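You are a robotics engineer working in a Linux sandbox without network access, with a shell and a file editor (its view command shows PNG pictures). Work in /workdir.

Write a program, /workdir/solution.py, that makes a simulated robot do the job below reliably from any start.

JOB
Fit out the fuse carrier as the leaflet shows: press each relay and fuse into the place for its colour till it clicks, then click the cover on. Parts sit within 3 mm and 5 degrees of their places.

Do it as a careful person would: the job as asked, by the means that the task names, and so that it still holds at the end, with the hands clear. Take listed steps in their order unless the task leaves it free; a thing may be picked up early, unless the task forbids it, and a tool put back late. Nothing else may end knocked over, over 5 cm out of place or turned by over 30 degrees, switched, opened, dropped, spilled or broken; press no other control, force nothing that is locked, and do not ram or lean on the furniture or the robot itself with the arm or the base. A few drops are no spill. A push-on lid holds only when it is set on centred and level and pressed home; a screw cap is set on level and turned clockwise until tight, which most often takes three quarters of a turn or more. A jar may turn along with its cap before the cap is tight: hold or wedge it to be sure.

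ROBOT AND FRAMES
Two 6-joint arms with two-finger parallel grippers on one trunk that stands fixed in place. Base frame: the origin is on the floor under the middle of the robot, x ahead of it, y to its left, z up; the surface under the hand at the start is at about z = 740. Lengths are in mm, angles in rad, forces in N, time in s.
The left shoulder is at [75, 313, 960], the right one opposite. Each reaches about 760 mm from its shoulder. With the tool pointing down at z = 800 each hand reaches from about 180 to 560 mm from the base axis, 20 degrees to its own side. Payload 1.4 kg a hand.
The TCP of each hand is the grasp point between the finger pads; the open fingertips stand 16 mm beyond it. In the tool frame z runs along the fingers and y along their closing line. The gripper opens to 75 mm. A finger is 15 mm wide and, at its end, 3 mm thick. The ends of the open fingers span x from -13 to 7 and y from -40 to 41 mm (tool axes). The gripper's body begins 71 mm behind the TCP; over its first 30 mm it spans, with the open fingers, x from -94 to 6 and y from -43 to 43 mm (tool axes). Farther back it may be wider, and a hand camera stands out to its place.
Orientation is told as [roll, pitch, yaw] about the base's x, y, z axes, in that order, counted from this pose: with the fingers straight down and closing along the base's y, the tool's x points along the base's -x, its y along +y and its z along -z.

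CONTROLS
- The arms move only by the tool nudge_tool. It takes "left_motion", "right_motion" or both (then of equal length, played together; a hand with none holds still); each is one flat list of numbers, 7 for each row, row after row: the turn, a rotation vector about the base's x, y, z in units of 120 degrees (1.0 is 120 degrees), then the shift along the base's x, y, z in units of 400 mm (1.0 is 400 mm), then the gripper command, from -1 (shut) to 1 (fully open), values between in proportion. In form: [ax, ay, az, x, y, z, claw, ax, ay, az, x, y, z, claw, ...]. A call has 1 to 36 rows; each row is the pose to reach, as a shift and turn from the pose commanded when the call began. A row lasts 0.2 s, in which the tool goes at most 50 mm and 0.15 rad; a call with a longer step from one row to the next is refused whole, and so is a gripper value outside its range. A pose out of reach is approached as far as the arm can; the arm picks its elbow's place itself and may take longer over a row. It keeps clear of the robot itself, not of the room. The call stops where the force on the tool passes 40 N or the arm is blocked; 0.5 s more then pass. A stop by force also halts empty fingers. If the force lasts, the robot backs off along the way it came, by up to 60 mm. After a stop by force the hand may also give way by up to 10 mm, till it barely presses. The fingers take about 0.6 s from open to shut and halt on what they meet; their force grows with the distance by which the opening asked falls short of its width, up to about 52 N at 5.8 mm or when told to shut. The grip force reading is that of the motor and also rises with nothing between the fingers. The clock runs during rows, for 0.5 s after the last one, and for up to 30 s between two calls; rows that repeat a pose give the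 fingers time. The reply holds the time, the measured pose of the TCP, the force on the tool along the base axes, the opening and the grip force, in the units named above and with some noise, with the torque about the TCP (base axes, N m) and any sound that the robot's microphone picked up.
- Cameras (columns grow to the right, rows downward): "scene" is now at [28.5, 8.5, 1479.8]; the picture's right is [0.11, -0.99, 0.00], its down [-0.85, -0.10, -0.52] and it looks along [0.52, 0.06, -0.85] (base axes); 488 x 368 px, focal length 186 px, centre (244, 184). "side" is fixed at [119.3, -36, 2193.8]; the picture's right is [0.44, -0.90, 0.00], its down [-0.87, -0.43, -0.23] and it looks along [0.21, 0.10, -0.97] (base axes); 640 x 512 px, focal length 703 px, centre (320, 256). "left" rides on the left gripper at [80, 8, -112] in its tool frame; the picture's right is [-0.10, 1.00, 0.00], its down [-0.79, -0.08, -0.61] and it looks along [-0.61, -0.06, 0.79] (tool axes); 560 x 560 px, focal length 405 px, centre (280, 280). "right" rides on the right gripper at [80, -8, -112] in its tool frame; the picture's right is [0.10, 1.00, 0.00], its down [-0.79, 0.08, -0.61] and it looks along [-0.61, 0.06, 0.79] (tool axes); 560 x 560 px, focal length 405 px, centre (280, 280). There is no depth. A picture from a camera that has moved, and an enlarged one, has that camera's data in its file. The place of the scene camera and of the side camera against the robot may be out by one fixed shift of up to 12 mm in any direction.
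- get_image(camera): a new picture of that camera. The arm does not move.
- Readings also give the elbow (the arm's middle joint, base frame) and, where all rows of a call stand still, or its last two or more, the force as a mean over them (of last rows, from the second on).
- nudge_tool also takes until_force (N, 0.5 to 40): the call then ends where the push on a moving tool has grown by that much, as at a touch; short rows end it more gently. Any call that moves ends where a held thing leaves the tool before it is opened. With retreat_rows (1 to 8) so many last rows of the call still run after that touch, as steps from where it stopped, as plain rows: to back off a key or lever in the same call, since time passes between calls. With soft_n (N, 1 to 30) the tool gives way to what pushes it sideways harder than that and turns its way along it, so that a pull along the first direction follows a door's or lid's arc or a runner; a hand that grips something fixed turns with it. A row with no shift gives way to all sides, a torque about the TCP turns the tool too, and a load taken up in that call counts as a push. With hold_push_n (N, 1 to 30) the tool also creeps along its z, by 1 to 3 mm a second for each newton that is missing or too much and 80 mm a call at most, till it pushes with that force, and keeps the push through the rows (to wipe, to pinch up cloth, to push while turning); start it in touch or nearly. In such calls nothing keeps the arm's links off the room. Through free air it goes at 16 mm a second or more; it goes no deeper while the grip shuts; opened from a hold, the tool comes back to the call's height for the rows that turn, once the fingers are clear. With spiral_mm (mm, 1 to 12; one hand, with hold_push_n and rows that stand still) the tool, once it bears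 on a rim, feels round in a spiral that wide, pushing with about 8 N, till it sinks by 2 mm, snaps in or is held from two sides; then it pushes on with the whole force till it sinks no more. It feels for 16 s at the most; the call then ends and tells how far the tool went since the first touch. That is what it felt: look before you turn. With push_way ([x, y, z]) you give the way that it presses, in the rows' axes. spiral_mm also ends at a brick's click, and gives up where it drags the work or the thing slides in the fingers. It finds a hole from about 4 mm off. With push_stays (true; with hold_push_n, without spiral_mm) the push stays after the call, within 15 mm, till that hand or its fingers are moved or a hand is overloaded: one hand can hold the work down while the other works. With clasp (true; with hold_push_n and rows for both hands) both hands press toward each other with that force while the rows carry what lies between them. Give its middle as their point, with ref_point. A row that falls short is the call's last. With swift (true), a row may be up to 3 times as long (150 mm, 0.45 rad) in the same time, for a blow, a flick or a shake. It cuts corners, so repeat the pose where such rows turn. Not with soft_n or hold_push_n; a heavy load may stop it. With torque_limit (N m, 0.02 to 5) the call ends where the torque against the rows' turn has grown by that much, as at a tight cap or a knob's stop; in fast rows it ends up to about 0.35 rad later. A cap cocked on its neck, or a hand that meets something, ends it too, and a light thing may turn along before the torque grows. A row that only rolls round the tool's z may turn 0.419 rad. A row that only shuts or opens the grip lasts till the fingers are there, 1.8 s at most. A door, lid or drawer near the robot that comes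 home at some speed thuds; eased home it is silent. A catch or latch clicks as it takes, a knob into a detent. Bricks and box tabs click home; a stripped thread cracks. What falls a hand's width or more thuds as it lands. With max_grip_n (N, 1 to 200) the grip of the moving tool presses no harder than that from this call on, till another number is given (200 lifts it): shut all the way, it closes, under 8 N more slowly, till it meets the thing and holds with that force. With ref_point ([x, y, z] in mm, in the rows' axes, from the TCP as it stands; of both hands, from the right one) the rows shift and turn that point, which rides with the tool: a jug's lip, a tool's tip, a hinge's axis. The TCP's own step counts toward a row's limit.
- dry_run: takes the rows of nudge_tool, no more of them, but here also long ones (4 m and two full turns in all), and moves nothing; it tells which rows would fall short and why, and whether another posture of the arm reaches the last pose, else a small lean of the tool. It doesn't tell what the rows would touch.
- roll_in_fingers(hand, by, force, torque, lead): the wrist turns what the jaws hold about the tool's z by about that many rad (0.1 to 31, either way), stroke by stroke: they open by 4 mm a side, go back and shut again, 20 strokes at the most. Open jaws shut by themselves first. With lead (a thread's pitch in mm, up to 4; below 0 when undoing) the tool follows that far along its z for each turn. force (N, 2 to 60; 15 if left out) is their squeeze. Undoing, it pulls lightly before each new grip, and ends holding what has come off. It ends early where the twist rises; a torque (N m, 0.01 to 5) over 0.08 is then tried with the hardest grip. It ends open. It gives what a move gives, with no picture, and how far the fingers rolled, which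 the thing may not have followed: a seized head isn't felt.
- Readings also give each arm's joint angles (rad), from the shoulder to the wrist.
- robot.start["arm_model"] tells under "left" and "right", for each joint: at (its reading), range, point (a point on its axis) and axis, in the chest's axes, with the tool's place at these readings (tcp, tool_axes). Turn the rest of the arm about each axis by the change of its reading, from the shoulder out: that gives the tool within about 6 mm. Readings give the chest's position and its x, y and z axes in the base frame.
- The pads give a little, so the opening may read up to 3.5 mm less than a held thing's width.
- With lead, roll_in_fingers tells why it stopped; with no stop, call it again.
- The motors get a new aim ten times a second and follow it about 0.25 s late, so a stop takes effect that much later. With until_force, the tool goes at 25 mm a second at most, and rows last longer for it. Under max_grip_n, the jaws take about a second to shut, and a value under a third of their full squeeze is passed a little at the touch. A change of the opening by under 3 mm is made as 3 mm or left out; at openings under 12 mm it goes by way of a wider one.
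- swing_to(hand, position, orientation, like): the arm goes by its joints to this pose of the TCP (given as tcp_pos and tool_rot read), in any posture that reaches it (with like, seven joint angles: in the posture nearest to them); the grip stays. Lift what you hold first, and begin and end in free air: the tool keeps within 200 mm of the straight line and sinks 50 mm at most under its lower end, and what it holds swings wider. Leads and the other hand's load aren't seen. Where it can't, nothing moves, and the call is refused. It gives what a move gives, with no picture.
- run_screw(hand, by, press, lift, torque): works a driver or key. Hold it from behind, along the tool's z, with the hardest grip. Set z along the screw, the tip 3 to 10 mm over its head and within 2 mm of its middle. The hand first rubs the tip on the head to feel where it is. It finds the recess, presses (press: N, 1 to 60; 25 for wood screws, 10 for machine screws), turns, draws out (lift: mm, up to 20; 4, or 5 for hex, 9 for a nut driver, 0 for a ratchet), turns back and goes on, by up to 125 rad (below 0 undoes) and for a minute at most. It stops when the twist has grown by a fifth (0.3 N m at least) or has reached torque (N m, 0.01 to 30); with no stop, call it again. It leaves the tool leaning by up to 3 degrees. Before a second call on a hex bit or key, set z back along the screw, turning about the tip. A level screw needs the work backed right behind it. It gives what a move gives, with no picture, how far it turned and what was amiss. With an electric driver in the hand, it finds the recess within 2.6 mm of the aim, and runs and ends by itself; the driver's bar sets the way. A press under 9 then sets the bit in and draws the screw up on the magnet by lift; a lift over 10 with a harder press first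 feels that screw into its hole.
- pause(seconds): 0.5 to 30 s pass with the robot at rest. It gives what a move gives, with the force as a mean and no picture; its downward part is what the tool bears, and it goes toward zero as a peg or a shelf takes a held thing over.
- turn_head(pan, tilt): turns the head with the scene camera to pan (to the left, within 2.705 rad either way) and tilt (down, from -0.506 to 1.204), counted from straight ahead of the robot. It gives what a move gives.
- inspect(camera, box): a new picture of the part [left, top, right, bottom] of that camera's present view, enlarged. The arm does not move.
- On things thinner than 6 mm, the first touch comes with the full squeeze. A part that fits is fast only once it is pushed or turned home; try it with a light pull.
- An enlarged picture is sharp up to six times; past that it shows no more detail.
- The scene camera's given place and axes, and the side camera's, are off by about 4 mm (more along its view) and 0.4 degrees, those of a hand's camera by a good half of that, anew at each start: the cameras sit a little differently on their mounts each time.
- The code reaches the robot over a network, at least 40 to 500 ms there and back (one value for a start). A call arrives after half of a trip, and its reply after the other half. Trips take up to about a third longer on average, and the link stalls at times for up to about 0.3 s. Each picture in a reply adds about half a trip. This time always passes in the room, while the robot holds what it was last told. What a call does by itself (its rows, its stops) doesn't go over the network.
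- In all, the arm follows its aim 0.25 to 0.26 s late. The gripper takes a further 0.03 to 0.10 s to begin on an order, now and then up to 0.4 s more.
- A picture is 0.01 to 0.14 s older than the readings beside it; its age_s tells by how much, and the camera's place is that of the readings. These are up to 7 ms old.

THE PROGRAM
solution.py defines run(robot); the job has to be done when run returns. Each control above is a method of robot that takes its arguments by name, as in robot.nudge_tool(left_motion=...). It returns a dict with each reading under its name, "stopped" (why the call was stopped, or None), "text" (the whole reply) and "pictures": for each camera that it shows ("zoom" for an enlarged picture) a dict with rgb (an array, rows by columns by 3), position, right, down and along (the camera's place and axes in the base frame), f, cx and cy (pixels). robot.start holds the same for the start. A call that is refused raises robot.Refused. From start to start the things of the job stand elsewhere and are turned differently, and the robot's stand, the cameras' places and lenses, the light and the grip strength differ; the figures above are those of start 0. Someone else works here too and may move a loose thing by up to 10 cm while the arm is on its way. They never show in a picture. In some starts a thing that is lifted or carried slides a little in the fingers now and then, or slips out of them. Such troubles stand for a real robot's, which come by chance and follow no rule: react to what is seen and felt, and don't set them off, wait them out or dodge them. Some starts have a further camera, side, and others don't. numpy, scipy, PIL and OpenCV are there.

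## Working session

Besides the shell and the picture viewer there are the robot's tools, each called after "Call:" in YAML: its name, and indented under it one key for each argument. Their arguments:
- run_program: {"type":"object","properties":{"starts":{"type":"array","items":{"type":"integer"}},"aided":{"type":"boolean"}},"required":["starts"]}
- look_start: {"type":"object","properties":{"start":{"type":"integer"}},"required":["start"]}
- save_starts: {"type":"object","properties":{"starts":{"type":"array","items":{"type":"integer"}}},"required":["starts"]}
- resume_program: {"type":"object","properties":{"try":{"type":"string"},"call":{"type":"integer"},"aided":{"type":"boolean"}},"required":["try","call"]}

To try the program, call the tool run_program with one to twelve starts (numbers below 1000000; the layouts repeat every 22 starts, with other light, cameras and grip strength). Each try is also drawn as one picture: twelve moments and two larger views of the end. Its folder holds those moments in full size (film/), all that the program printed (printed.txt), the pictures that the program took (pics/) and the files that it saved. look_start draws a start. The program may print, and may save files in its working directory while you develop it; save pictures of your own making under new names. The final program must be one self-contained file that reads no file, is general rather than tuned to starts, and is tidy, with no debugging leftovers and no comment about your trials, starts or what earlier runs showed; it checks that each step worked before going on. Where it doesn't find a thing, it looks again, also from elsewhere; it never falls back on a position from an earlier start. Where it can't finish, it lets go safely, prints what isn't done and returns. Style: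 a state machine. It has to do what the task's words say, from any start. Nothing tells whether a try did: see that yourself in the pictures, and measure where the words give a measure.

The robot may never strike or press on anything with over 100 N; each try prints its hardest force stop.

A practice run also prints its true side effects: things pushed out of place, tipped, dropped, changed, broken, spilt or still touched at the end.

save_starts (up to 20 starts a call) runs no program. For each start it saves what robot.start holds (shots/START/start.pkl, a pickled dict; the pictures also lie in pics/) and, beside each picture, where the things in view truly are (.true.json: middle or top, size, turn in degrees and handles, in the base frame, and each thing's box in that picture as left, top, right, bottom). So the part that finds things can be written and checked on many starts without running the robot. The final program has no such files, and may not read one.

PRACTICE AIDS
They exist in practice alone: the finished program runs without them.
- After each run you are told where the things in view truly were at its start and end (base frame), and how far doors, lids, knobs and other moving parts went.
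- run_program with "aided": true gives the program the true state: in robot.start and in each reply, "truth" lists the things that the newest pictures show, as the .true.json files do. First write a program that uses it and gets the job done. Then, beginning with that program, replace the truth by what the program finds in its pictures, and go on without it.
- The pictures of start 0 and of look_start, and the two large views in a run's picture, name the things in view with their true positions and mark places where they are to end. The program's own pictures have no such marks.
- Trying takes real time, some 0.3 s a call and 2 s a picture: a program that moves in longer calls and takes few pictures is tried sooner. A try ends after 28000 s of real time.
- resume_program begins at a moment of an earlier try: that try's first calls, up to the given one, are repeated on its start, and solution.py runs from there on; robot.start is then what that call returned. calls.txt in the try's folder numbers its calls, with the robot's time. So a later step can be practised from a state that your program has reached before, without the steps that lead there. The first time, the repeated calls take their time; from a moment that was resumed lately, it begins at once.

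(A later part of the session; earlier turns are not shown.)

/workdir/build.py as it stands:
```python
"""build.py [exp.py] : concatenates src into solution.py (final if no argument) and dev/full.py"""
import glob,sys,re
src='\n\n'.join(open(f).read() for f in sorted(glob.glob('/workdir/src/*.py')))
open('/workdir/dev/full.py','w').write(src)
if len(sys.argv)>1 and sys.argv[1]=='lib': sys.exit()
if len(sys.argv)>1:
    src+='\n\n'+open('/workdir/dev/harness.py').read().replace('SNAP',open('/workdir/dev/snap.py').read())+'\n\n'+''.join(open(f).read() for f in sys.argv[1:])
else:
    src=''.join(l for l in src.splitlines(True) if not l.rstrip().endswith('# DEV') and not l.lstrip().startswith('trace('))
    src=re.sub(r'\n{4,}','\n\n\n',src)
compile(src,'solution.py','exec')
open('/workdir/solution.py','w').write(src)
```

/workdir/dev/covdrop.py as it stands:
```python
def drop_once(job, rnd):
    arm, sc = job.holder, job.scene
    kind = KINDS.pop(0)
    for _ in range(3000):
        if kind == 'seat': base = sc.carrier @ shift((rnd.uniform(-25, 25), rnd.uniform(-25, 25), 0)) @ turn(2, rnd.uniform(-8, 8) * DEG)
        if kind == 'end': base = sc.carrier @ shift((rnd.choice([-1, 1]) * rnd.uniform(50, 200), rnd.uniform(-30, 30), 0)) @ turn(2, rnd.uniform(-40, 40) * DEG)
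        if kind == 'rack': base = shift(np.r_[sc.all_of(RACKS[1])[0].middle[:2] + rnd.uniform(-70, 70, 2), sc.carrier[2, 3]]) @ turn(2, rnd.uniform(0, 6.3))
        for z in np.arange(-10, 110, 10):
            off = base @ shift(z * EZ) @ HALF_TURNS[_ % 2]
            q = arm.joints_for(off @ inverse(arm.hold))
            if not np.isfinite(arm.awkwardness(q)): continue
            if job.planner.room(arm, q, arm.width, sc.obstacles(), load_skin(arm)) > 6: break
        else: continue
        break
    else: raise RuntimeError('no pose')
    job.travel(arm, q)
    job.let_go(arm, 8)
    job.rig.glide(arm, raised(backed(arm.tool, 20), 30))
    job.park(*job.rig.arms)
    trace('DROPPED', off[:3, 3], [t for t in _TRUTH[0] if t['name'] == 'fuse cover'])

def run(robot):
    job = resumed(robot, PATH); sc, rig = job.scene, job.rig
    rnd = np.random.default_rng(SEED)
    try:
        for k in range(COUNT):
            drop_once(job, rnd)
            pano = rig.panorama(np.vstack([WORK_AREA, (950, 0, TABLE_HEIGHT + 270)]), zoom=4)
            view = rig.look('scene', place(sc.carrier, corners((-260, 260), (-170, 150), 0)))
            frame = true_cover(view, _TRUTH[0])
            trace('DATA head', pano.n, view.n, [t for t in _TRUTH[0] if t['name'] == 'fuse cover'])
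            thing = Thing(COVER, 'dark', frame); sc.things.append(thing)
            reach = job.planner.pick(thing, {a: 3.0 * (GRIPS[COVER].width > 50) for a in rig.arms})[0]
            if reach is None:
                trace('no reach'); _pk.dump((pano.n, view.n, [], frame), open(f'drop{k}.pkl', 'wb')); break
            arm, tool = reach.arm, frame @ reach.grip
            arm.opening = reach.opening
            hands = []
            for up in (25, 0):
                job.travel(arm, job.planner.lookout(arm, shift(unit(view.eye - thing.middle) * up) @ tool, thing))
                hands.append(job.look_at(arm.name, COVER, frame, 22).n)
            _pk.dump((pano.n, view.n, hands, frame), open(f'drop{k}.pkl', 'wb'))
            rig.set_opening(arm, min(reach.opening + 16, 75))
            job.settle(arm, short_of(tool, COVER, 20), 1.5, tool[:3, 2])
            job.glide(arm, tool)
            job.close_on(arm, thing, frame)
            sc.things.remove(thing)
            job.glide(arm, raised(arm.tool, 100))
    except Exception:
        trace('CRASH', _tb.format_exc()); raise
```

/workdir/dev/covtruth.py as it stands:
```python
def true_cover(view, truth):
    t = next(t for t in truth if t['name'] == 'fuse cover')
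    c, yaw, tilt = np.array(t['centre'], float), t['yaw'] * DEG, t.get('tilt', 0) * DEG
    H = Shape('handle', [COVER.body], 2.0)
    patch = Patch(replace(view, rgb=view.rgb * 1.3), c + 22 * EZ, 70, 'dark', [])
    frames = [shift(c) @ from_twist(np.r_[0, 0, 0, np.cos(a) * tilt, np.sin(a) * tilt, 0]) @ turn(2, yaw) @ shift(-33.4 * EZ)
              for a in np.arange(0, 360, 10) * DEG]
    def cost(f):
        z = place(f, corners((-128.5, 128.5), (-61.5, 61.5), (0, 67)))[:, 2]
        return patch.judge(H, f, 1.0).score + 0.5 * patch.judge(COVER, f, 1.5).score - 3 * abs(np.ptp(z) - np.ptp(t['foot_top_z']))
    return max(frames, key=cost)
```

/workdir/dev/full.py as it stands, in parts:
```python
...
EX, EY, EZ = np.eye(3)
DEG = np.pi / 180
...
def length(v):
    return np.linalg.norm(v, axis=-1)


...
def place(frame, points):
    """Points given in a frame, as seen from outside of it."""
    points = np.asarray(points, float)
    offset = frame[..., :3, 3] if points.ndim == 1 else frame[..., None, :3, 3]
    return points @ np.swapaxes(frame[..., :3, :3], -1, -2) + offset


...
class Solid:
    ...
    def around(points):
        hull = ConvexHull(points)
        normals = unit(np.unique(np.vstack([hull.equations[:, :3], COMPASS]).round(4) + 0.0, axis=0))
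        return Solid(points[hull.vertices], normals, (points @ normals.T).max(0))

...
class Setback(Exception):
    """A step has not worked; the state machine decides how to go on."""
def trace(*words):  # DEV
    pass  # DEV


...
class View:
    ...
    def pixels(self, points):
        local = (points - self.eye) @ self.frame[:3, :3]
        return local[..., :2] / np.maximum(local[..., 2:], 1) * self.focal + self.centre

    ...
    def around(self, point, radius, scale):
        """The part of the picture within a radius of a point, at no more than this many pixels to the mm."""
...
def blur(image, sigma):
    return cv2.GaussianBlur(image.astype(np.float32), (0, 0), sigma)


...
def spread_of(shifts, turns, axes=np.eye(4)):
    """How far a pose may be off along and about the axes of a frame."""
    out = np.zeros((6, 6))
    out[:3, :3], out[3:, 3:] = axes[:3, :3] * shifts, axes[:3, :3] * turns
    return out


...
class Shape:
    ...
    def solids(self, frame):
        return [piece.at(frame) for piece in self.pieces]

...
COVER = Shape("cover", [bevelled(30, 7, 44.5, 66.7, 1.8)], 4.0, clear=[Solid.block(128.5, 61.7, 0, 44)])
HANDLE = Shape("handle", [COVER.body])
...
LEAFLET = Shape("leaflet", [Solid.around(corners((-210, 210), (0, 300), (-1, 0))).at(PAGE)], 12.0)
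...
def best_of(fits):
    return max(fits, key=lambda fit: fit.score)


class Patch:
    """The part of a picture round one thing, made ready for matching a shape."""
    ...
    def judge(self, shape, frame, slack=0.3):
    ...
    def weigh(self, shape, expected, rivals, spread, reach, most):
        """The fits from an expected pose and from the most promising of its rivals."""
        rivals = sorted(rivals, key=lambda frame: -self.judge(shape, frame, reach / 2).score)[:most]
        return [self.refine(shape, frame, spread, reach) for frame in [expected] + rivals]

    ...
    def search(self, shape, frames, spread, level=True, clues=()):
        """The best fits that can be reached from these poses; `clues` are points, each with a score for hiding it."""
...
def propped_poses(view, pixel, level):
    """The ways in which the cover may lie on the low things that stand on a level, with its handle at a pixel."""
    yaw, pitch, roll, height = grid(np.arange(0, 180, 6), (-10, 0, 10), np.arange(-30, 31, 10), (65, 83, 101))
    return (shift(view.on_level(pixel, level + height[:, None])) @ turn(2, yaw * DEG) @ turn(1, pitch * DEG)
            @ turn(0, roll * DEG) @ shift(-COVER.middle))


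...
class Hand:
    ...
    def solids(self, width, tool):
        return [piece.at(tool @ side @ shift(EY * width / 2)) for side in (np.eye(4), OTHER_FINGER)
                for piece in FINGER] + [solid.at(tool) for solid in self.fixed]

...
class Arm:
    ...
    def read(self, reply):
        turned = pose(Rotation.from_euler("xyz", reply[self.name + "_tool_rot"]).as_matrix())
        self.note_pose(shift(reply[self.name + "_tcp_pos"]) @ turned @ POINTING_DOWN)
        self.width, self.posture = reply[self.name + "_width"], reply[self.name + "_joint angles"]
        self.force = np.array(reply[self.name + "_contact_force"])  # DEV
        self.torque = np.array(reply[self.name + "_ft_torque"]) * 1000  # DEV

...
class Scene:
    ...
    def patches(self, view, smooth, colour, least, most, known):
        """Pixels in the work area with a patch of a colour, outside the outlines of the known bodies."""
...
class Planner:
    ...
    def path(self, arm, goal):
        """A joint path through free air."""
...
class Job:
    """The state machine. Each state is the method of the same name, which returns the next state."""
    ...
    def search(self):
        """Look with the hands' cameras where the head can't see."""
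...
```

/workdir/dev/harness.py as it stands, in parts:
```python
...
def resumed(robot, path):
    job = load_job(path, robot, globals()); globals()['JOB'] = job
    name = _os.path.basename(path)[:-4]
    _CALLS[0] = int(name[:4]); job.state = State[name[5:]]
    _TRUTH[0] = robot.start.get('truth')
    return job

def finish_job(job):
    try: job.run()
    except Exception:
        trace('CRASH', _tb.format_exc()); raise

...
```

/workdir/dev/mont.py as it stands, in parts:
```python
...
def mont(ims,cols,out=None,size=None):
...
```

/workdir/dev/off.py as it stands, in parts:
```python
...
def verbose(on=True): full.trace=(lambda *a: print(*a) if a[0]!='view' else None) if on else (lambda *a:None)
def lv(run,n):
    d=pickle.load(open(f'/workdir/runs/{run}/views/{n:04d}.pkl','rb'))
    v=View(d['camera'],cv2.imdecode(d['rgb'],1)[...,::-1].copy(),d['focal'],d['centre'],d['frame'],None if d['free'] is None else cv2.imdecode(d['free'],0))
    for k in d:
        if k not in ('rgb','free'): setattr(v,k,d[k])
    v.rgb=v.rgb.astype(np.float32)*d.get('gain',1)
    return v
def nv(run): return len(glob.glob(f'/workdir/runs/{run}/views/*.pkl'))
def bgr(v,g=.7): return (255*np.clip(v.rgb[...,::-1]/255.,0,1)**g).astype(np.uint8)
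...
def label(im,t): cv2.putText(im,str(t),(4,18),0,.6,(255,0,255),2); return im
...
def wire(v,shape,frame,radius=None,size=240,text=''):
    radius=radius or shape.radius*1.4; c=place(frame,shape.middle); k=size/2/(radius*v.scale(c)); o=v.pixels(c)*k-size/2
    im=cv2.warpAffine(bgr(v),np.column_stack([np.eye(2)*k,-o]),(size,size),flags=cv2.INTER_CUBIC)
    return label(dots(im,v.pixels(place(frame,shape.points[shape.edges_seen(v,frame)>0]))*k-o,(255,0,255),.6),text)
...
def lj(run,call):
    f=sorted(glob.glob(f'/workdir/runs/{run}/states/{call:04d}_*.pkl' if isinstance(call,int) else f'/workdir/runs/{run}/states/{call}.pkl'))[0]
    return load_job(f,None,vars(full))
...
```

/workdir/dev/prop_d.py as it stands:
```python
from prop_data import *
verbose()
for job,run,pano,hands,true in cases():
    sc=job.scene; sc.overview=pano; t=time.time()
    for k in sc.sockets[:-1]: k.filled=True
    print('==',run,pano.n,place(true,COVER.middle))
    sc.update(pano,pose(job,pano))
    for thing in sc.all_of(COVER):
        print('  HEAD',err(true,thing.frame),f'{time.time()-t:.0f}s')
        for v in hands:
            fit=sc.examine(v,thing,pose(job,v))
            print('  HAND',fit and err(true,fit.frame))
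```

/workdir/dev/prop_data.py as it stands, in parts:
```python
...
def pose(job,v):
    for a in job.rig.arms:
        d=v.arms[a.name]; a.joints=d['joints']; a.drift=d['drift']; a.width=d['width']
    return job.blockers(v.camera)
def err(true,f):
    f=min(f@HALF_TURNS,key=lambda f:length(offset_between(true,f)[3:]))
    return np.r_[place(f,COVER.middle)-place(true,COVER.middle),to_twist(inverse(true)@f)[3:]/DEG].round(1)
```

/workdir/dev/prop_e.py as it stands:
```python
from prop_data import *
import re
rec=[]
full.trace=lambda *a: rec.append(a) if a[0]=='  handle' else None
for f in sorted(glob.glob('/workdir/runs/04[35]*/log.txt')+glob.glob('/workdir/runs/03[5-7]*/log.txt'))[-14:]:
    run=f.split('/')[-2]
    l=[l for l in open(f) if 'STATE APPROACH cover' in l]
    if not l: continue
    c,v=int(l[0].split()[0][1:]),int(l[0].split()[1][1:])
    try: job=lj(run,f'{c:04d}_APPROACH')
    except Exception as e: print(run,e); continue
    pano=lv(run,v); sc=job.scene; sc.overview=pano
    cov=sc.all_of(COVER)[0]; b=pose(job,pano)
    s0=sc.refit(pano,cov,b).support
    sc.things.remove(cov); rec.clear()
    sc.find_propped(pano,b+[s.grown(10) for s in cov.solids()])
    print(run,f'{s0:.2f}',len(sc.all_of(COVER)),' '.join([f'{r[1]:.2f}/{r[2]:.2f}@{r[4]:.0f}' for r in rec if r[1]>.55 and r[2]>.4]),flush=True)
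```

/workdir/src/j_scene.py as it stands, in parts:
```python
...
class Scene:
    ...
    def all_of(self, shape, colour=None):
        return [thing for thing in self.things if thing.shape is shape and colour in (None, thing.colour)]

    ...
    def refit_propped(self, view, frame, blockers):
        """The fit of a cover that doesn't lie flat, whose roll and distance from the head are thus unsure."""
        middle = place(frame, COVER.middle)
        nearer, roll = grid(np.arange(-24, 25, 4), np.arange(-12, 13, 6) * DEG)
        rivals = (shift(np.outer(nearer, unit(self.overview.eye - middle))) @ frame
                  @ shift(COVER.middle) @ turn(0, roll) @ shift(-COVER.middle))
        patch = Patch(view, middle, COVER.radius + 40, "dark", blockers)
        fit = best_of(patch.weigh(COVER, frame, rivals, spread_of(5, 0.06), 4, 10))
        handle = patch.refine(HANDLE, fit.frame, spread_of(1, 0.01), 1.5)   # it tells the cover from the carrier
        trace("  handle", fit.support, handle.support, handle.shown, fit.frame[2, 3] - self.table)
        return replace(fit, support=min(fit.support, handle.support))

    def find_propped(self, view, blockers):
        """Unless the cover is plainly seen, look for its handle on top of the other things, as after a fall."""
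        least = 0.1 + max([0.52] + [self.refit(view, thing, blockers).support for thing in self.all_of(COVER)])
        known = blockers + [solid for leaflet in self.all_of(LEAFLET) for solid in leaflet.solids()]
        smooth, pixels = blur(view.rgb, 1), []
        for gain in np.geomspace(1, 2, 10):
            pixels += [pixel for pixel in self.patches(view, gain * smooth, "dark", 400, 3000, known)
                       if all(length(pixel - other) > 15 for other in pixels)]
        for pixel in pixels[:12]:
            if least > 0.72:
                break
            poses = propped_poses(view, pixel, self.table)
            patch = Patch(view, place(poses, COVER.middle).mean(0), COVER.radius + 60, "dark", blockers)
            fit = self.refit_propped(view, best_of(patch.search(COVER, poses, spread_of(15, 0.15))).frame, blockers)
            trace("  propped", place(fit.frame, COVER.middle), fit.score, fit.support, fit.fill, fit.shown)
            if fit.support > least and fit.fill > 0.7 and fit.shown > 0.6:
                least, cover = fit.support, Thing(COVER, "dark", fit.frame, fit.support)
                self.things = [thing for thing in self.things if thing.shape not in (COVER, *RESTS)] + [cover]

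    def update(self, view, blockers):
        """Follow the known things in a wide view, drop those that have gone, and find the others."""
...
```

```bash
cd /workdir; python - <<'E'
p='src/j_scene.py'; s=open(p).read()
a=s.index("        fit = best_of(patch.weigh(COVER, frame, rivals"); b=s.index("    def find_propped")
s=s[:a]+'''        fits = patch.weigh(COVER, frame, rivals, spread_of(5, 0.06), 4, 10)
        handles = [patch.judge(HANDLE, fit.frame, 0.8) for fit in fits]   # the handle tells it from the carrier
        return best_of(replace(fit, score=fit.score + handle.score, support=min(fit.support, handle.support))
                       for fit, handle in zip(fits, handles))

'''+s[b:]
s=s.replace("least = 0.1 + max([0.52]","least = 0.1 + max([0.4]")
open(p,'w').write(s)
E
python build.py lib; cd dev; python - <<'E'
s=open('prop_e.py').read()
s=s.replace("a[0]=='  handle'","a[0]=='  propped'")
a=s.index("    print(run,f'{s0")
s=s[:a]+"    print(run,len(sc.all_of(COVER)),f'{max(r[3] for r in rec):.2f}',flush=True)\n"
open('prop_e.py','w').write(s)
E
(python prop_e.py > /tmp/e.txt &) ; python prop_d.py | grep -E "==|HEAD|HAND|propped|examined" | sed -E 's/([0-9]\.[0-9]{2})[0-9]+/\1/g' | awk '/propped|examined/{printf " %s", $(NF-2); next} {print}'; sleep 400; cat /tmp/e.txt | tr '\n' ';'
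```

```text
== 054_start120 2 [459.99  -9.37 819.14]
 0.90  HEAD [ 1.2  1.3 -1.5 -0.3  1.4 -0.1] 7s
 0.71  HAND [ 0.4  0.7  0.3  0.1  1.5 -0.2]
 0.72  HAND [ 0.5  1.1 -0.6  0.2  1.2 -0.2]
== 055_start120 2 [475.99 141.63 819.14]
 0.61 0.27 0.78  HEAD [ 0.9  1.2 -0.9  0.4  2.1  0.1] 18s
 0.64  HAND [-0.   1.9 -0.3  0.2  2.1  0.1]
 0.58  HAND [ 0.5  2.2 -0.8  0.2  2.2  0.2]
== 055_start120 7 [449.16  81.62 819.14]
 0.32 0.30 0.36 0.65 0.81  HEAD [ 1.   1.5 -1.5 -0.5 -2.1  0.5] 22s
 0.71  HAND [ 0.5  2.5 -0.7 -0.3 -1.9  0.5]
 0.69  HAND [ 0.2  1.4 -0.6 -0.2 -2.   0.5]
== 055_start120 12 [470.99 158.63 819.14]
 0.83  HEAD [ 1.2  0.9 -0.8  0.5  1.3  0.7] 9s
 0.68  HAND [ 0.4  1.6 -0.4  0.   1.2  0.7]
 0.65  HAND [ 0.6  1.8 -0.7  0.3  1.2  0.8]
== 056_start120 2 [568.42  54.86 831.3 ]
 0.78  HEAD [ 0.4  0.4 -0.3  0.1  0.3  0.3] 8s
 0.75  HAND [ 1.   0.3 -0.6 -0.   0.3 -0. ]
 0.73  HAND [ 0.   0.2 -0.1 -0.2  0.1  0.4]
== 056_start120 7 [ 431.76 -255.9   811.15]
 0.15 0.72  HEAD [-0.4 -0.7 -2.1  1.3 -0.3 -0.2] 11s
 0.77  HAND [-1.4 -0.9 -0.6  0.7  0.5 -0.1]
 0.77  HAND [-1.2 -2.4 -0.4  0.6  0.4 -0.2]
== 056_start120 12 [ 532.02 -131.15  827.19]
 0.75  HEAD [-0.8  0.3  0.3  0.3  0.4 -1. ] 8s
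 0.71  HAND [-0.6 -1.6 -0.3  0.   0.  -0.8]
 0.76  HAND [ 0.2 -1.8 -1.4 -0.2  0.5 -1.5]
== 053_start18 112 [507.63 -13.11 831.42]
 0.39 0.16 0.57 0.22 0.46 0.57 0.34  HEAD [-10.3   3.6  13.2   0.8   0.2  -0. ] 40s
 0.65  HAND [ 3.1  1.  -2.7 -0.3  0.2 -0.2]
 0.81  HAND [ 1.   0.2 -1.2  0.2 -0.1  1.1]
035_start32 0 0.43;035_start34 0 0.33;035_start35 0 0.38;037_start104 0 0.38;043_start110 0 0.36;043_start208 0 0.40;043_start235 0 0.41;043_start242 0 0.44;043_start248 0 0.36;043_start287 0 0.35;045_start10 0 0.36;045_start120 0 0.36;
```

```bash
cd /workdir; python - <<'E'
s=open('dev/covdrop.py').read()
s=s[:s.index("def run(robot)")].replace("raise RuntimeError('no pose')","return trace('NO POSE', kind)").replace("range(3000)","range(300)")
s+='''_set_in = Job.set_in
def _dropping(self):
    while KINDS and self.holder: drop_once(self, RND)
    if not self.holder: raise Setback('dropped on purpose')
    return _set_in(self)
Job.set_in = _dropping
def run(robot):
    globals()['RND'] = np.random.default_rng(SEED)
    job = resumed(robot, PATH)
    finish_job(job)
'''
open('dev/covdrop2.py','w').write(s)
E
cat > dev/cfg.py <<'E'
PATH, SEED = '/workdir/runs/045_start120/states/0871_SET_IN.pkl', 4
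KINDS = ['seat', 'rack', 'end'] * 3
E
python build.py dev/covdrop2.py dev/cfg.py
```

```text
(no output)
```

Call:
resume_program:
  try: "045_start120"
  call: 871
  aided: true

```text
start 120: the program ran to its end; ended at 3439 s after 1214 calls; force stops 1, the hardest at 40 N; side effects: none; picture: runs/057_start120/film.png
truly, at the start (base frame, mm): blade fuse middle [389.0, 332.0, 744.0], turned -157.0 degrees; blade fuse middle [382.0, 94.0, 744.0], turned -68.0 degrees; blade fuse middle [556.0, 465.0, 744.0], turned -96.0 degrees; blade fuse middle [305.0, 311.0, 744.0], turned -91.0 degrees; blade fuse middle [438.0, -9.0, 744.0], turned 107.0 degrees; blade fuse middle [453.0, 114.0, 744.0], turned 139.0 degrees; blade fuse middle [466.0, 204.0, 744.0], turned -170.0 degrees; blade fuse middle [570.0, 224.0, 750.0], turned 88.0 degrees; relay middle [484.0, 58.0, 754.0], turned -94.0 degrees; relay middle [358.0, -90.0, 752.0], turned -169.0 degrees; relay middle [366.0, -223.0, 752.0], turned 149.0 degrees; relay middle [475.0, -406.0, 752.0], turned 148.0 degrees; fuse cover middle [764.0, -322.0, 773.0], turned 20.0 degrees; fuse rack middle [551.0, 337.0, 750.0], turned -92.0 degrees; relay rack middle [501.0, -232.0, 750.0], turned -92.0 degrees
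truly, at the end (base frame, mm): blade fuse middle [546.0, 165.0, 785.0], turned -92.0 degrees; blade fuse middle [545.0, 137.0, 785.0], turned -92.0 degrees; blade fuse middle [544.0, 109.0, 785.0], turned 89.0 degrees; blade fuse middle [543.0, 81.0, 785.0], turned 88.0 degrees; blade fuse middle [543.0, 53.0, 785.0], turned -92.0 degrees; blade fuse middle [542.0, 25.0, 785.0], turned 88.0 degrees; blade fuse middle [542.0, -3.0, 785.0], turned -92.0 degrees; blade fuse middle [541.0, -31.0, 785.0], turned 88.0 degrees; relay middle [598.0, 149.0, 789.0], turned -91.0 degrees; relay middle [597.0, 94.0, 789.0], turned 88.0 degrees; relay middle [595.0, 38.0, 789.0], turned 89.0 degrees; relay middle [594.0, -18.0, 790.0], turned 88.0 degrees; fuse cover middle [604.0, -67.0, 807.0], turned 116.0 degrees
Not done: cover.
Setbacks on the way: cover: stopped in row 5 (left hand): the held thing left the tool; the commanded pose is now the measured one; cover: the part isn't in its place; cover: dropped on purpose; K1: the part has moved since it was seated; K2: the part has moved since it was seated; K3: the part has moved since it was seated; K4: the part has moved since it was seated; F1: the part has moved since it was seated; cover: the thing isn't where it was; cover: no dark cover is to be seen; cover: stopped in row 19 (left hand): the force on the tool passed its limit at 40 N (the readings are from after the stop); the commanded pose is now the measured one; cover: stopped in row 7 (left hand): the held thing left the tool; the commanded pose is now the measured one.
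```

```bash
cd /workdir; dev/lg 057_start120 | grep -v -E "settle|shades|lifted|at grasp|borne" | sed "s/'size.*67.0\],//; s/'name': 'fuse cover', //" | cut -d' ' -f1,4- | cut -c1-150 | awk '/STATE/{printf "%s ", $3; next} {print}' | head -120
```

```text
SET_IN c872   TEXT heard: thud
c872   stopped left stopped in row 5 (left hand): the held thing left the tool; the commanded pose is now the measured one
c872 SETBACK stopped in row 5 (left hand): the held thing left the tool; the commanded pose is now the measured one
RECOVER CHECK c876   sits cover False 0.41 0.57 1.00 [ 0. -0. -2.67 -1.44 0.62 -0.96]
CHOOSE APPROACH c892   reach left dark [365.61 75.41 795.71] 72.00 [-30.]
c895   seen 0.75 0.98 0.52 [ 0.89 -0.16 -1.11 0.01 -0.06 -0.31] -1.18
GRASP DECIDE c899   held [0] [-29.82] [0.88] [ 0. -1.86 49.72] 1.20
SET_IN c899 NO POSE rack
c905 DROPPED [563.86 143.48 820.11] [{'centre': [586.0, 152.0, 822.0],  'yaw': 58.0, 'tilt': 12, 'foot_top_z': [760.0, 884.0]}]
c905 SETBACK dropped on purpose
RECOVER CHECK c906   sits cover False 0.38 0.05 1.00 [-0. 0. -0.89 -1.1 -1.04 -0.69]
CHOOSE c922   propped [586.98 154.23 841.82] 395.60 0.68 0.94 1.00
c922   propped [515.97 46.54 846.87] 253.29 0.35 0.56 1.00
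c922   propped [520.03 55.98 840.83] 242.45 0.24 0.56 1.00
c922   propped [489.84 98.88 877.04] 146.41 0.25 0.19 1.00
c922   propped [543.68 57.82 793.76] 293.46 0.30 0.69 1.00
c922   propped [531.35 31.14 805.97] 274.45 0.33 0.73 1.00
c922   propped [538.96 30.43 799.71] 287.19 0.33 0.70 1.00
c922   propped [507.4 46.78 848.97] 240.62 0.26 0.59 1.00
APPROACH c922   reach left dark [586.98 154.23 841.82] 72.00 [-30.]
c925   seen 0.80 0.97 0.53 [ 0.99 0.73 0.77 -0.14 0.58 -0.06] 19.06
GRASP DECIDE c930   held [0] [-30.05] [0.86] [-0. -2.3 50.6] 1.22
SET_IN c936 DROPPED [586.52 85.66 820.11] [{'centre': [639.0, 83.0, 802.0],  'yaw': 96.0, 'tilt': 34, 'foot_top_z': [740.0, 865.0]}]
c936 SETBACK dropped on purpose
RECOVER CHECK c937   sits cover False 0.43 0.61 1.00 [ 0. -0. -1.71 -0.33 -0.3 -0.2 ]
CHOOSE c953   propped [544.42 71.75 840.98] 328.65 0.30 0.75 1.00
c953   propped [541.17 68.97 828.91] 356.30 0.45 0.79 1.00
c953   propped [518.55 123.84 871.3 ] 311.79 0.29 0.95 1.00
c953   propped [526.78 47.78 848.74] 352.84 0.41 0.81 1.00
c953   propped [524.73 74.52 848.12] 349.05 0.47 0.73 1.00
c953   propped [524.86 74.56 847.96] 347.18 0.48 0.73 1.00
c953   propped [522.69 65.26 845.07] 327.55 0.37 0.76 1.00
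c953   propped [528.12 48.39 851.3 ] 338.21 0.25 0.85 1.00
c953   propped [512.6 87.6 861.84] 328.50 0.41 0.74 1.00
c953   propped [527.94 48.41 851.55] 338.47 0.25 0.85 1.00
c953   propped [524.68 74.48 848.21] 354.78 0.48 0.73 1.00
CHECK c954   sits K1 True 0.48 1.00 1.00 [ 0. -0.01 -0.32 0.25 0.21 0.07]
PRESS_AGAIN c962   push 22.00 0 [20.6 0.77 7.21 -0.87 -4.68 1.56] [3.9 0. 1.6]
CHECK c966   sits K1 True 0.49 0.83 1.00 [-0.53 0.26 -1.75 -0.31 1.79 -0.03]
REVIEW c969   sits K1 True 0.51 1.00 1.00 [ 0. -0.01 -0.27 0.21 0.19 0.03]
c970   sits K2 True 0.59 0.89 1.00 [-0. 0. -0.11 -0.41 -1.06 -1.05]
c971   sits K3 True 0.66 1.00 1.00 [ 0. -0.01 -0.4 0.19 0.08 0.99]
c972   sits K4 True 0.71 0.91 1.00 [ 0. 0.01 -0.02 -0.04 -1.69 0.71]
c973   sits F1 True 0.65 0.76 1.00 [ 0. -0.01 -1.99 -1.31 1.34 -0.02]
c974   sits F2 True 0.67 0.77 1.00 [-0. 0.01 -0.39 -0.45 -0.99 -0.59]
c975   sits F3 True 0.68 0.85 1.00 [ 0. -0.02 -1.43 -0.88 0.77 -0.95]
c976   sits F4 True 0.63 0.86 1.00 [-0. 0. -0.33 -0.85 -0.29 -0.84]
c977   sits F5 True 0.63 0.78 1.00 [-0. -0.01 0.25 -0.2 -0.75 -0.53]
c978   sits F6 True 0.66 0.79 1.00 [-0. -0. -0.13 0.54 -0.48 -0.17]
c979   sits F7 True 0.60 0.84 1.00 [-0. -0. 0.42 0.37 -0.57 0.8 ]
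c980   sits F8 True 0.72 0.97 1.00 [-0. -0.01 -0.08 0.85 -0.2 0.15]
CHOOSE c996   propped [541.51 67.48 842.19] 339.20 0.34 0.89 1.00
c996   propped [536.99 72.98 849.44] 343.94 0.39 0.88 1.00
c996   propped [536.06 67.35 839.97] 335.38 0.19 0.86 1.00
c996   propped [516.96 138.6 872.37] 287.12 0.25 0.94 1.00
c996   propped [532.82 66.98 839.76] 332.19 0.28 0.85 1.00
c996   propped [533.24 66.85 839.12] 333.28 0.27 0.85 1.00
c996   propped [521.42 83.2 839.65] 270.43 0.33 0.68 1.00
c996   propped [513.9 56.04 850.47] 303.05 0.31 0.73 1.00
c996   propped [505.26 35.87 862.89] 323.63 0.37 0.78 1.00
c996   propped [524.74 65.08 834.52] 299.29 0.30 0.70 1.00
c996   propped [512.33 55.36 853.54] 308.31 0.37 0.74 1.00
c996   propped [540.75 30.78 786.42] 256.78 0.27 0.64 1.00
CHECK c997   sits K1 True 0.51 1.00 1.00 [ 0. -0.01 -0.23 0.18 0.15 0.14]
PRESS_AGAIN c1005   push 22.00 0 [23.91 -0.88 4.26 -0.92 -5.17 1.28] [1.6 1.2 2.4]
c1006   push 32.00 0 [16.02 0.57 10.26 -0.71 -4.2 1.03] [ 4.9 -0.5 0.6]
CHECK c1012   sits K1 True 0.49 1.00 1.00 [ 0. -0.01 -0.26 0.35 0.14 0.21]
REVIEW c1013   sits K1 True 0.50 1.00 1.00 [ 0. -0.01 -0.2 0.36 0.08 0.21]
c1014   sits K2 True 0.59 0.89 1.00 [-0. 0. -0.15 -0.42 -1.1 -0.89]
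c1015   sits K3 True 0.64 1.00 1.00 [ 0. -0.02 -0.37 0.16 0.01 0.71]
c1016   sits K4 True 0.69 0.91 1.00 [ 0. 0.01 -0.14 -0.13 -0.15 0.59]
c1017   sits F1 True 0.65 0.72 1.00 [ 0. -0.01 -2.03 -1.01 1.77 -0.3 ]
c1018   sits F2 True 0.65 0.74 1.00 [-0. 0.02 -0.25 -0.52 -0.98 -0.39]
c1019   sits F3 True 0.69 0.83 1.00 [ 0. -0.02 -1.38 -0.92 0.72 -0.84]
c1020   sits F4 True 0.62 0.86 1.00 [-0. 0. -0.36 -0.94 -0.34 -0.67]
c1021   sits F5 True 0.62 0.78 1.00 [ 0. -0.01 0.15 -0.03 -0.6 -0.54]
c1022   sits F6 True 0.64 0.79 1.00 [-0. -0. -0.03 0.55 -0.58 -0.2 ]
c1023   sits F7 True 0.61 0.84 1.00 [-0. -0. 0.43 0.34 -0.58 0.85]
c1024   sits F8 True 0.74 0.97 1.00 [-0. -0.01 -0.07 0.75 -0.14 -0.01]
CHOOSE c1040   propped [540.34 67.27 843.54] 335.78 0.33 0.90 1.00
c1040   propped [536.6 68.22 843.6 ] 332.51 0.28 0.87 1.00
c1040   propped [531.91 72.65 854.66] 316.43 0.27 0.91 1.00
c1040   propped [539.61 67.45 837.67] 333.89 0.18 0.89 1.00
c1040   propped [507.2 30.45 859.3 ] 315.67 0.36 0.78 1.00
c1040   propped [515.86 59.77 847.65] 298.06 0.26 0.74 1.00
c1040   propped [528.59 67.76 844.61] 323.46 0.24 0.84 1.00
c1040   propped [521.85 59.72 838.71] 297.81 0.31 0.73 1.00
c1040   propped [536.14 96.5 836.72] 300.31 0.26 0.86 1.00
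CHECK c1041   sits K2 True 0.61 0.89 1.00 [-0. 0. -0.14 -0.41 -1.08 -0.76]
PRESS_AGAIN c1049   push 22.00 0 [21.09 -4.09 10.81 -1.57 -4.91 1.11] [ 4.2 -1.3 2.7]
CHECK c1053   sits K2 True 0.55 0.49 1.00 [-0.06 0.24 -0.14 0.33 -0.8 -0.76]
REVIEW c1056   sits K1 True 0.51 1.00 1.00 [ 0. -0.01 -0.21 0.21 0.11 0.07]
c1057   sits K2 True 0.61 0.88 1.00 [-0. 0. -0.14 -0.33 -1.09 -1.02]
c1058   sits K3 True 0.65 1.00 1.00 [ 0. -0.01 -0.35 0.21 -0.03 0.73]
c1059   sits K4 True 0.66 0.91 1.00 [ 0. 0.01 -0.57 -0.01 2.28 0.7 ]
c1060   sits F1 True 0.63 0.70 1.00 [ 0. -0.02 -2.1 -1.1 1.79 0.02]
c1061   sits F2 True 0.66 0.74 1.00 [-0. 0.01 -0.32 -0.51 -0.81 -0.48]
c1062   sits F3 True 0.68 0.83 1.00 [ 0. -0.01 -1.47 -0.79 0.77 -0.94]
c1063   sits F4 True 0.62 0.86 1.00 [-0. 0. -0.41 -0.88 -0.21 -0.84]
c1064   sits F5 True 0.61 0.78 1.00 [-0. -0.01 0.23 -0.13 -0.7 -0.48]
c1065   sits F6 True 0.64 0.79 1.00 [-0. -0. -0.21 0.65 -0.41 -0.22]
c1066   sits F7 True 0.63 0.84 1.00 [-0. -0. 0.45 0.32 -0.63 0.9 ]
c1067   sits F8 True 0.73 0.97 1.00 [-0. -0.01 -0.05 0.78 -0.24 0.07]
CHOOSE c1083   propped [539.84 67.51 844. ] 332.14 0.30 0.91 1.00
c1083   propped [536.32 68.25 844.03] 331.24 0.27 0.87 1.00
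c1083   propped [526.32 126.86 870.79] 298.62 0.37 0.98 1.00
c1083   propped [527. 69.37 858.27] 331.13 0.23 0.94 1.00
c1083   propped [519.5 60.62 842.9 ] 313.45 0.34 0.73 1.00
c1083   propped [528.8 67.73 844.27] 321.11 0.23 0.84 1.00
c1083   propped [520.24 60.84 841.85] 311.21 0.31 0.74 1.00
c1083   propped [531.51 95.88 843.8 ] 293.88 0.25 0.87 1.00
c1083   propped [538.07 68.01 841.64] 334.21 0.25 0.88 1.00
c1083   propped [507.54 30.53 858.96] 318.16 0.37 0.77 1.00
c1083   propped [537.62 67.75 840.78] 330.53 0.20 0.89 1.00
CHECK c1084   sits K2 True 0.62 0.87 1.00 [-0. 0. -0.11 -0.35 -1.14 -1.01]
PRESS_AGAIN c1092   push 22.00 0 [20.79 -3.87 10.13 -1.43 -4.83 0.89] [2. 0.5 3.7]
CHECK c1096   sits K2 True 0.56 0.48 1.00 [-0.06 0.25 -0.17 0.22 -0.75 -0.71]
REVIEW c1099   sits K1 True 0.51 1.00 1.00 [ 0. -0.01 -0.24 0.48 0.14 0.19]
c1100   sits K2 True 0.61 0.88 1.00 [-0. 0. -0.16 -0.32 -1.06 -0.9 ]
c1101   sits K3 True 0.65 1.00 1.00 [ 0. -0.01 -0.33 0.4 -0.05 0.99]
```

```bash
cd /workdir; grep -E "^c953 " runs/057_start120/log.txt | grep -v propped | cut -c1-150 | head; grep -E "DROPPED|SETBACK" runs/057_start120/log.txt | sed "s/'size.*67.0\],//; s/'name': 'fuse cover', //" | cut -c1-170 | tail -22; cd dev; cat > /tmp/v3.py <<'E'
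import sys; sys.path.insert(0,"/workdir/dev")
from prop_data import *
run='057_start120'
ims=[]
for l in open(f'/workdir/runs/{run}/log.txt'):
    if 'DROPPED' in l or 'no dark cover' in l:
        n=int(l.split()[1][1:])
        while n<=nv(run) and lv(run,n).rgb.shape[1]<1000: n+=1
        if n>nv(run): continue
        v=lv(run,n); ims.append(label(bgr(v.around(np.array([580,40,800.]),220,2)),n))
mont(ims[:8],4,'/tmp/a.png',(420,420))
E
python /tmp/v3.py
```

```text
c953 v11 104s   found cover dark [674.92 84.33 795.71] 137.18 0.54 0.93 0.69
c953 v11 145s   shades K1 0.34
c953 v11 145s   shades K2 0.41
c953 v11 145s   shades K3 0.34
c953 v11 145s   shades K4 0.28
c953 v11 145s STATE CHECK K1 t=1284
c905 v4 29s DROPPED [563.86 143.48 820.11] [{'centre': [586.0, 152.0, 822.0],  'yaw': 58.0, 'tilt': 12, 'foot_top_z': [760.0, 884.0]}]
c905 v4 29s SETBACK dropped on purpose
c936 v8 96s DROPPED [586.52 85.66 820.11] [{'centre': [639.0, 83.0, 802.0],  'yaw': 96.0, 'tilt': 34, 'foot_top_z': [740.0, 865.0]}]
c936 v8 96s SETBACK dropped on purpose
c1345 v166 1060s SETBACK the thing isn't where it was
c1440 v187 1234s SETBACK no dark cover is to be seen
c1463 v191 1311s SETBACK stopped in row 19 (left hand): the force on the tool passed its limit at 40 N (the readings are from after the stop); the commanded pose is now t
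c1554 v212 1480s SETBACK the thing isn't where it was
c1624 v228 1616s SETBACK the thing isn't where it was
c1717 v249 1776s SETBACK no dark cover is to be seen
c1779 v257 1959s SETBACK stopped in row 7 (left hand): the held thing left the tool; the commanded pose is now the measured one
c1873 v278 2143s SETBACK no dark cover is to be seen
c1959 v293 2310s DROPPED [ 520.38 -195.54 770.11] [{'centre': [520.0, -194.0, 793.0],  'yaw': 151.0, 'tilt': 0, 'foot_top_z': [760.0, 827.0]}]
c1959 v293 2310s SETBACK dropped on purpose
c1992 v297 2398s DROPPED [592.76 -37.38 820.11] [{'centre': [594.0, -47.0, 810.0],  'yaw': 118.0, 'tilt': 17, 'foot_top_z': [740.0, 879.0]}]
c1992 v297 2398s SETBACK dropped on purpose
c2023 v301 2444s DROPPED [549.59 49.25 820.11] [{'centre': [546.0, 53.0, 809.0],  'yaw': 90.0, 'tilt': 17, 'foot_top_z': [746.0, 872.0]}]
c2023 v301 2444s SETBACK dropped on purpose
c2055 v305 2497s DROPPED [ 527.96 -184.39 790.11] [{'centre': [537.0, -178.0, 796.0],  'yaw': 134.0, 'tilt': 9, 'foot_top_z': [740.0, 852.0]}]
c2055 v305 2497s SETBACK dropped on purpose
c2085 v309 2586s DROPPED [561.99 -56.01 820.11] [{'centre': [604.0, -67.0, 807.0],  'yaw': 116.0, 'tilt': 15, 'foot_top_z': [740.0, 873.0]}]
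c2085 v309 2586s SETBACK dropped on purpose
```

View /tmp/a.png

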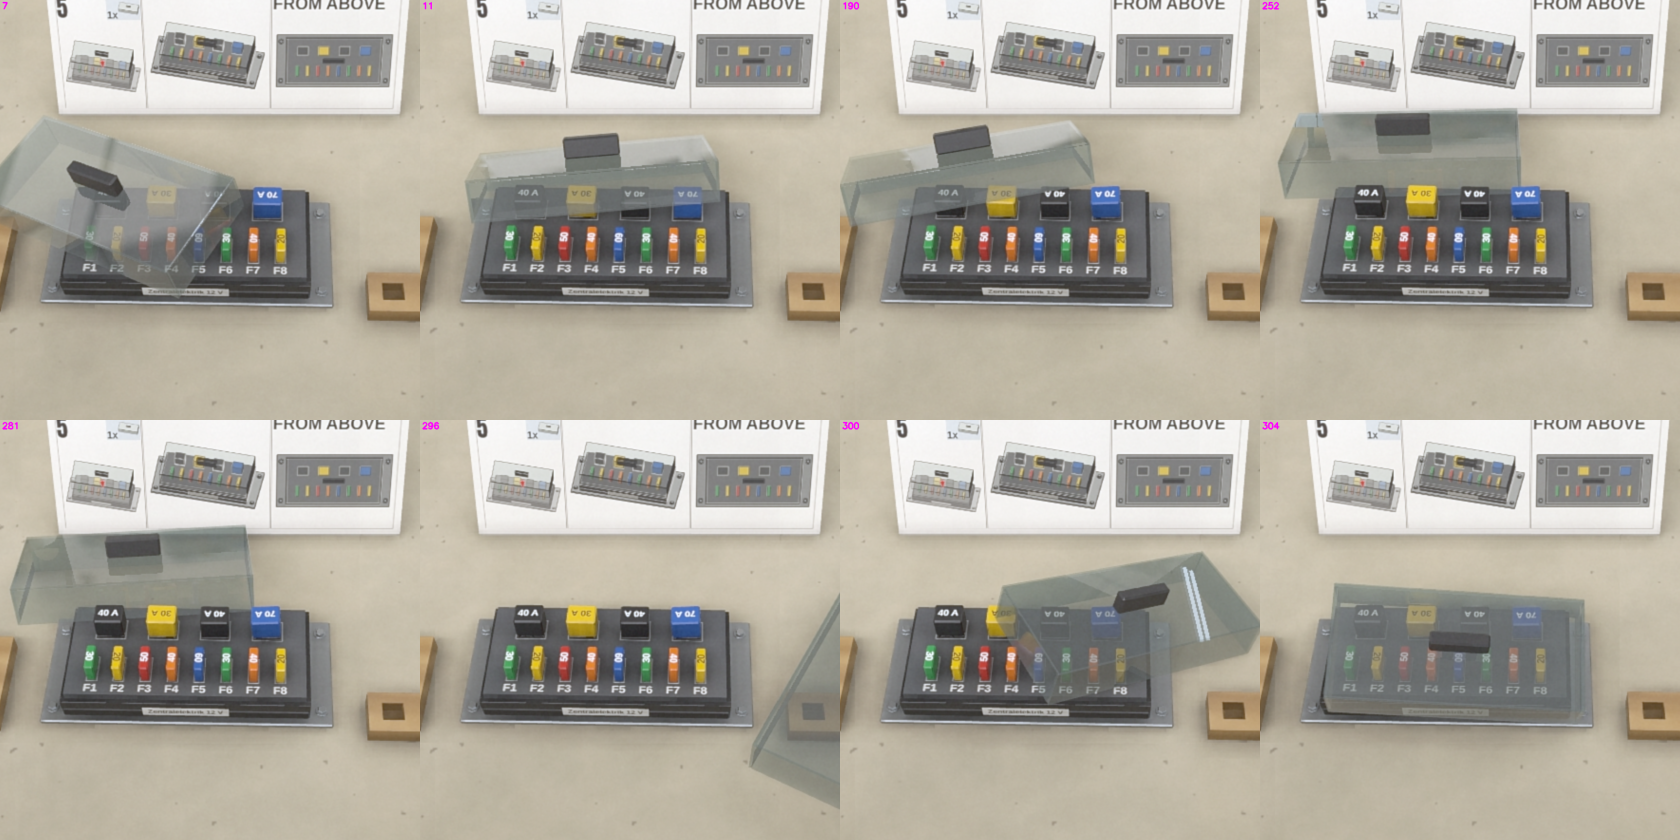

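```bash
cd /workdir; grep -E " cover dark|examined|  seen|reach|gone cover" runs/057_start120/log.txt | awk '{v=substr($2,2)+0} v>=205 && v<=292' | cut -d' ' -f1,2,4- | cut -c1-120 | head -50; python - <<'E'
p='src/j_scene.py'; s=open(p).read()
s=s.replace('''            patch = Patch(view, place(poses, COVER.middle).mean(0), COVER.radius + 60, "dark", blockers)
            fit = self.refit_propped(view, best_of(patch.search(COVER, poses, spread_of(15, 0.15))).frame, blockers)
''','''            handle = place(poses, COVER.middle).mean(0)
            patch = Patch(view, handle, COVER.radius + 60, "dark", blockers)
            fit = best_of(patch.search(COVER, poses, spread_of(15, 0.15), clues=[(handle, 100)]))
            fit = self.refit_propped(view, fit.frame, blockers)
''')
open(p,'w').write(s)
E
python build.py lib; cd dev; cat > prop_f.py <<'E'
from prop_data import *
verbose()
run='057_start120'
for n in map(int,sys.argv[1:]):
    job=lj('045_start120','0871_SET_IN'); sc=job.scene; sc.overview=pano=lv(run,n)
    for a in job.rig.arms: a.part=None
    t=[t for k in (n,n+1,n-1,n+2) for t in lv(run,k).truth if t['name']=='fuse cover'][:1]
    print('==',n,t and (t[0]['centre'],t[0]['tilt']))
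    sc.update(pano,pose(job,pano))
    for thing in sc.all_of(COVER): print('  HEAD',place(thing.frame,33.4*EZ),np.arccos(thing.frame[2,2])/DEG)
E
python prop_f.py 11 190 252 281 | grep -E "==|HEAD|propped|cover" | sed -E 's/([0-9]\.[0-9]{2})[0-9]+/\1/g' | awk '/propped/{printf " %s", $(NF-2); next} {print}'
```

```text
c1550 v210   no cover dark [631.33 180.66 795.71] 76.84 0.40 0.75 0.62
c1550 v210   found cover dark [641.96 133.42 795.71] 71.57 0.49 0.85 0.48
c1550 v210   reach left dark [641.96 133.42 795.71] 72.00 [-36.]
c1553 v211   examined 21.80 0.23 0.45 0.68
c1572 v214   no cover dark [679.68 115.12 795.71] 170.64 0.45 0.73 0.72
c1578 v216   no cover dark [698.66 133.27 795.71] 102.65 0.39 0.80 0.52
c1578 v216   no cover dark [698.59 118.17 795.71] 101.81 0.41 0.98 0.47
c1583 v217   no cover dark [690.93 116.54 795.71] 142.67 0.38 0.72 0.57
c1583 v217   no cover dark [685.89 72.16 795.71] 93.68 0.39 0.15 0.54
c1588 v218   no cover dark [634.92 50.95 795.71] 42.90 0.44 0.34 0.58
c1591 v219   no cover dark [679.66 119.94 795.71] 91.81 0.37 0.47 0.20
c1591 v219   no cover dark [705.4 121.64 795.71] 87.32 0.34 0.45 0.16
c1596 v220   no cover dark [592.46 53.29 795.71] -2.86 0.29 0.45 0.31
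c1620 v226   found cover dark [131.4 452.58 795.71] 71.97 0.49 0.63 0.26
c1620 v226   reach left dark [131.4 452.58 795.71] 26.00 [24.]
c1623 v227   examined 86.80 0.19 0.45 0.31
c1642 v230   no cover dark [679.67 115.18 795.71] 171.66 0.44 0.74 0.72
c1648 v232   no cover dark [ 144.95 -172.89 795.71] 39.54 0.26 0.97 0.25
c1664 v236   no cover dark [ 532.11 -214.16 795.71] -16.07 0.12 0.76 0.33
c1669 v237   no cover dark [683.08 121.75 795.71] 73.42 0.45 0.17 0.31
c1675 v239   no cover dark [698.31 116.33 795.71] 101.47 0.39 0.97 0.45
c1675 v239   no cover dark [696.42 114.96 795.71] 100.39 0.31 0.94 0.44
c1680 v240   no cover dark [700.99 135.07 795.71] 119.81 0.41 0.91 0.41
c1680 v240   no cover dark [607.9 77.58 795.71] 65.49 0.29 0.47 0.45
c1685 v241   no cover dark [633.88 44.49 795.71] 46.90 0.24 0.46 0.57
c1685 v241   no cover dark [162.55 22.11 795.71] 8.02 0.26 0.79 0.08
c1685 v241   no cover dark [755.25 36.48 795.71] 70.31 0.24 0.56 0.25
c1688 v242   no cover dark [678.54 110.26 795.71] 66.33 0.36 0.45 0.14
c1693 v243   no cover dark [596.79 44.67 795.71] -3.34 0.25 0.45 0.33
c1706 v246   no cover dark [ 103.06 -431.85 795.71] 70.65 0.62 0.45 0.21
c1714 v248   no cover dark [123.63 214.23 795.71] 83.09 0.55 0.45 0.35
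c1736 v252   no cover dark [679.8 115.11 795.71] 173.93 0.46 0.74 0.72
c1736 v252   reach left dark [692.31 116.07 811.34] 72.00 [-66.]
c1739 v253   examined 314.68 0.73 0.97 0.47
c1739 v253   seen 0.73 0.97 0.47 [ 1.17 2.18 2.81 -0.09 4.44 -0.13] -4.32
c1739 v253   reach left dark [692.83 118.22 818.03] 0.00 [-37.76]
c1742 v254   examined 234.94 0.81 0.97 0.59
c1742 v254   seen 0.81 0.97 0.59 [-4.77 -3.12 -5.13 -0.12 -6.24 -0.31] 0.06
c1767 v256 gone cover dark [680.73 260.77 813.67] 0.07 0.03 1.00
c1767 v256   found cover dark [680.76 125.51 795.71] 180.57 0.48 0.76 0.73
c1767 v256   reach left dark [680.76 125.51 795.71] 72.00 [-42.]
c1770 v257   examined 82.26 0.48 0.73 0.49
c1770 v257   seen 0.48 0.73 0.49 [3.52 2.19 0.13 0.01 0.01 0.24] 0.10
c1798 v259   no cover dark [680.28 125.49 795.71] 176.04 0.46 0.77 0.73
c1798 v259   no cover dark [675.07 94.22 795.71] 128.30 0.42 0.33 0.69
c1798 v259   no cover dark [675.9 152.63 795.71] 105.86 0.28 0.38 0.73
c1798 v259   no cover dark [680.17 125.46 795.71] 180.76 0.48 0.76 0.73
c1820 v265   no cover dark [599.88 38.27 795.71] -3.02 0.22 0.45 0.10
c1825 v266   no cover dark [686.82 131.53 795.71] 84.54 0.49 0.49 0.36
c1825 v266   no cover dark [687.31 131.68 795.71] 85.57 0.49 0.49 0.36
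== 11 ([639.0, 83.0, 802.0], 34)
  found cover dark [674.91  84.38 795.71] 137.17 0.54 0.92 0.68
 0.41 0.28 0.37 0.40 0.36 0.37 0.48 0.35 0.34 0.37  HEAD [674.91  84.38 773.51] 1.47e-06
== 190 ([649.0, 136.0, 802.0], 34)
  no cover dark [675.45 138.87 795.71] 133.06 0.40 0.96 0.73
  no cover dark [675.5  138.93 795.71] 134.17 0.40 0.96 0.73
 0.24 0.33 0.39 0.47 0.24 0.34 0.40 0.26 0.23 0.34 0.31 0.27== 252 ([683.0, 118.0, 793.0], 21)
  no cover dark [679.77 115.16 795.71] 171.83 0.45 0.74 0.71
 0.27 0.17 0.28 0.30 0.26 0.29 0.42 0.19 0.28 0.45 0.25 0.22== 281 ([683.0, 129.0, 792.0], 19)
  no cover dark [680.24 125.53 795.71] 174.81 0.46 0.76 0.72
  no cover dark [675.17  94.29 795.71] 126.34 0.41 0.33 0.68
  no cover dark [675.85 151.78 795.71] 106.28 0.28 0.38 0.72
  no cover dark [680.06 125.49 795.71] 179.62 0.47 0.75 0.72
 0.08 0.37 0.37 0.23 0.33 0.39 0.38 0.31 0.34 0.25 0.34 0.42
```

```bash
cd /workdir/dev; cat > /tmp/v3.py <<'E'
import sys; sys.path.insert(0,"/workdir/dev")
from prop_data import *
run='057_start120'; ims=[]
for n in (11,252):
    job=lj('045_start120','0871_SET_IN'); sc=job.scene; sc.overview=view=lv(run,n)
    for a in job.rig.arms: a.part=None
    b=pose(job,view)
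    tr=[t for k in (n,n+1,n-1,n+2) for t in lv(run,k).truth if t['name']=='fuse cover'][:1]
    true=true_cover(view,tr); tp=view.pixels(place(true,COVER.middle))
    known=b+[s for l in sc.all_of(LEAFLET) for s in l.solids()]
    sm=blur(view.rgb,1)
    print([[int(length(p-tp)) for p in sc.patches(view,g*sm,'dark',400,3000,known)] for g in np.geomspace(1,2,10)])
    f=sc.refit_propped(view,true,b); print('true',f.score,f.support,err(true,f.frame))
    ims.append(wire(view,COVER,f.frame,170,500))
    poses=propped_poses(view,tp,sc.table); h=place(poses,COVER.middle).mean(0)
    patch=Patch(view,h,COVER.radius+60,'dark',b)
    fs=patch.search(COVER,poses,spread_of(15,.15),clues=[(h,100)])
    for f in fs[:4]: print(round(f.score),round(f.support,2),err(true,f.frame))
    ims.append(wire(view,COVER,best_of(fs).frame,170,500))
mont(ims,4,'/tmp/a.png',(450,450))
E
python /tmp/v3.py
```

```text
[[8], [7], [7], [3, 72], [3], [144], [109, 104, 95, 145], [102, 102, 99, 116, 129, 106, 149], [110, 98, 107, 110], []]
true 345.18158947547283 0.7221713121760066 [ 0.5 -3.3  0.2 -0.3 -2.4  0.7]
236 0.49 [-47.5 -12.2  45.2 -72.8  -8.3   3.3]
202 0.33 [-33.   -8.6  36.8 -59.3  -2.5  -4.9]
209 0.46 [-24.8  -9.9  26.8 -30.7  -3.6  -8.1]
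201 0.52 [ 20.9  -0.1 -19.5 -31.9  -5.4  -4.6]
[[], [7, 83], [2], [2], [2, 154], [102, 2, 181, 126, 128], [102, 2, 181, 124, 132], [3, 111, 144, 91, 123, 135, 165, 137, 129, 186, 87], [3, 92, 118, 146], [3, 92, 120]]
true 385.62980473373153 0.6591199623532568 [ 0.7 -2.2 -1.4  0.4  0.3  0.3]
242 0.38 [-17.3  -3.8  11.3 -39.7  -6.    2.9]
231 0.31 [-28.7  -5.1  25.  -36.1  -0.5  -3.3]
231 0.34 [-17.   -4.9  10.  -38.7  -7.8   3.4]
230 0.33 [-20.4  -5.5  13.6 -38.3  -8.3   3.9]
```

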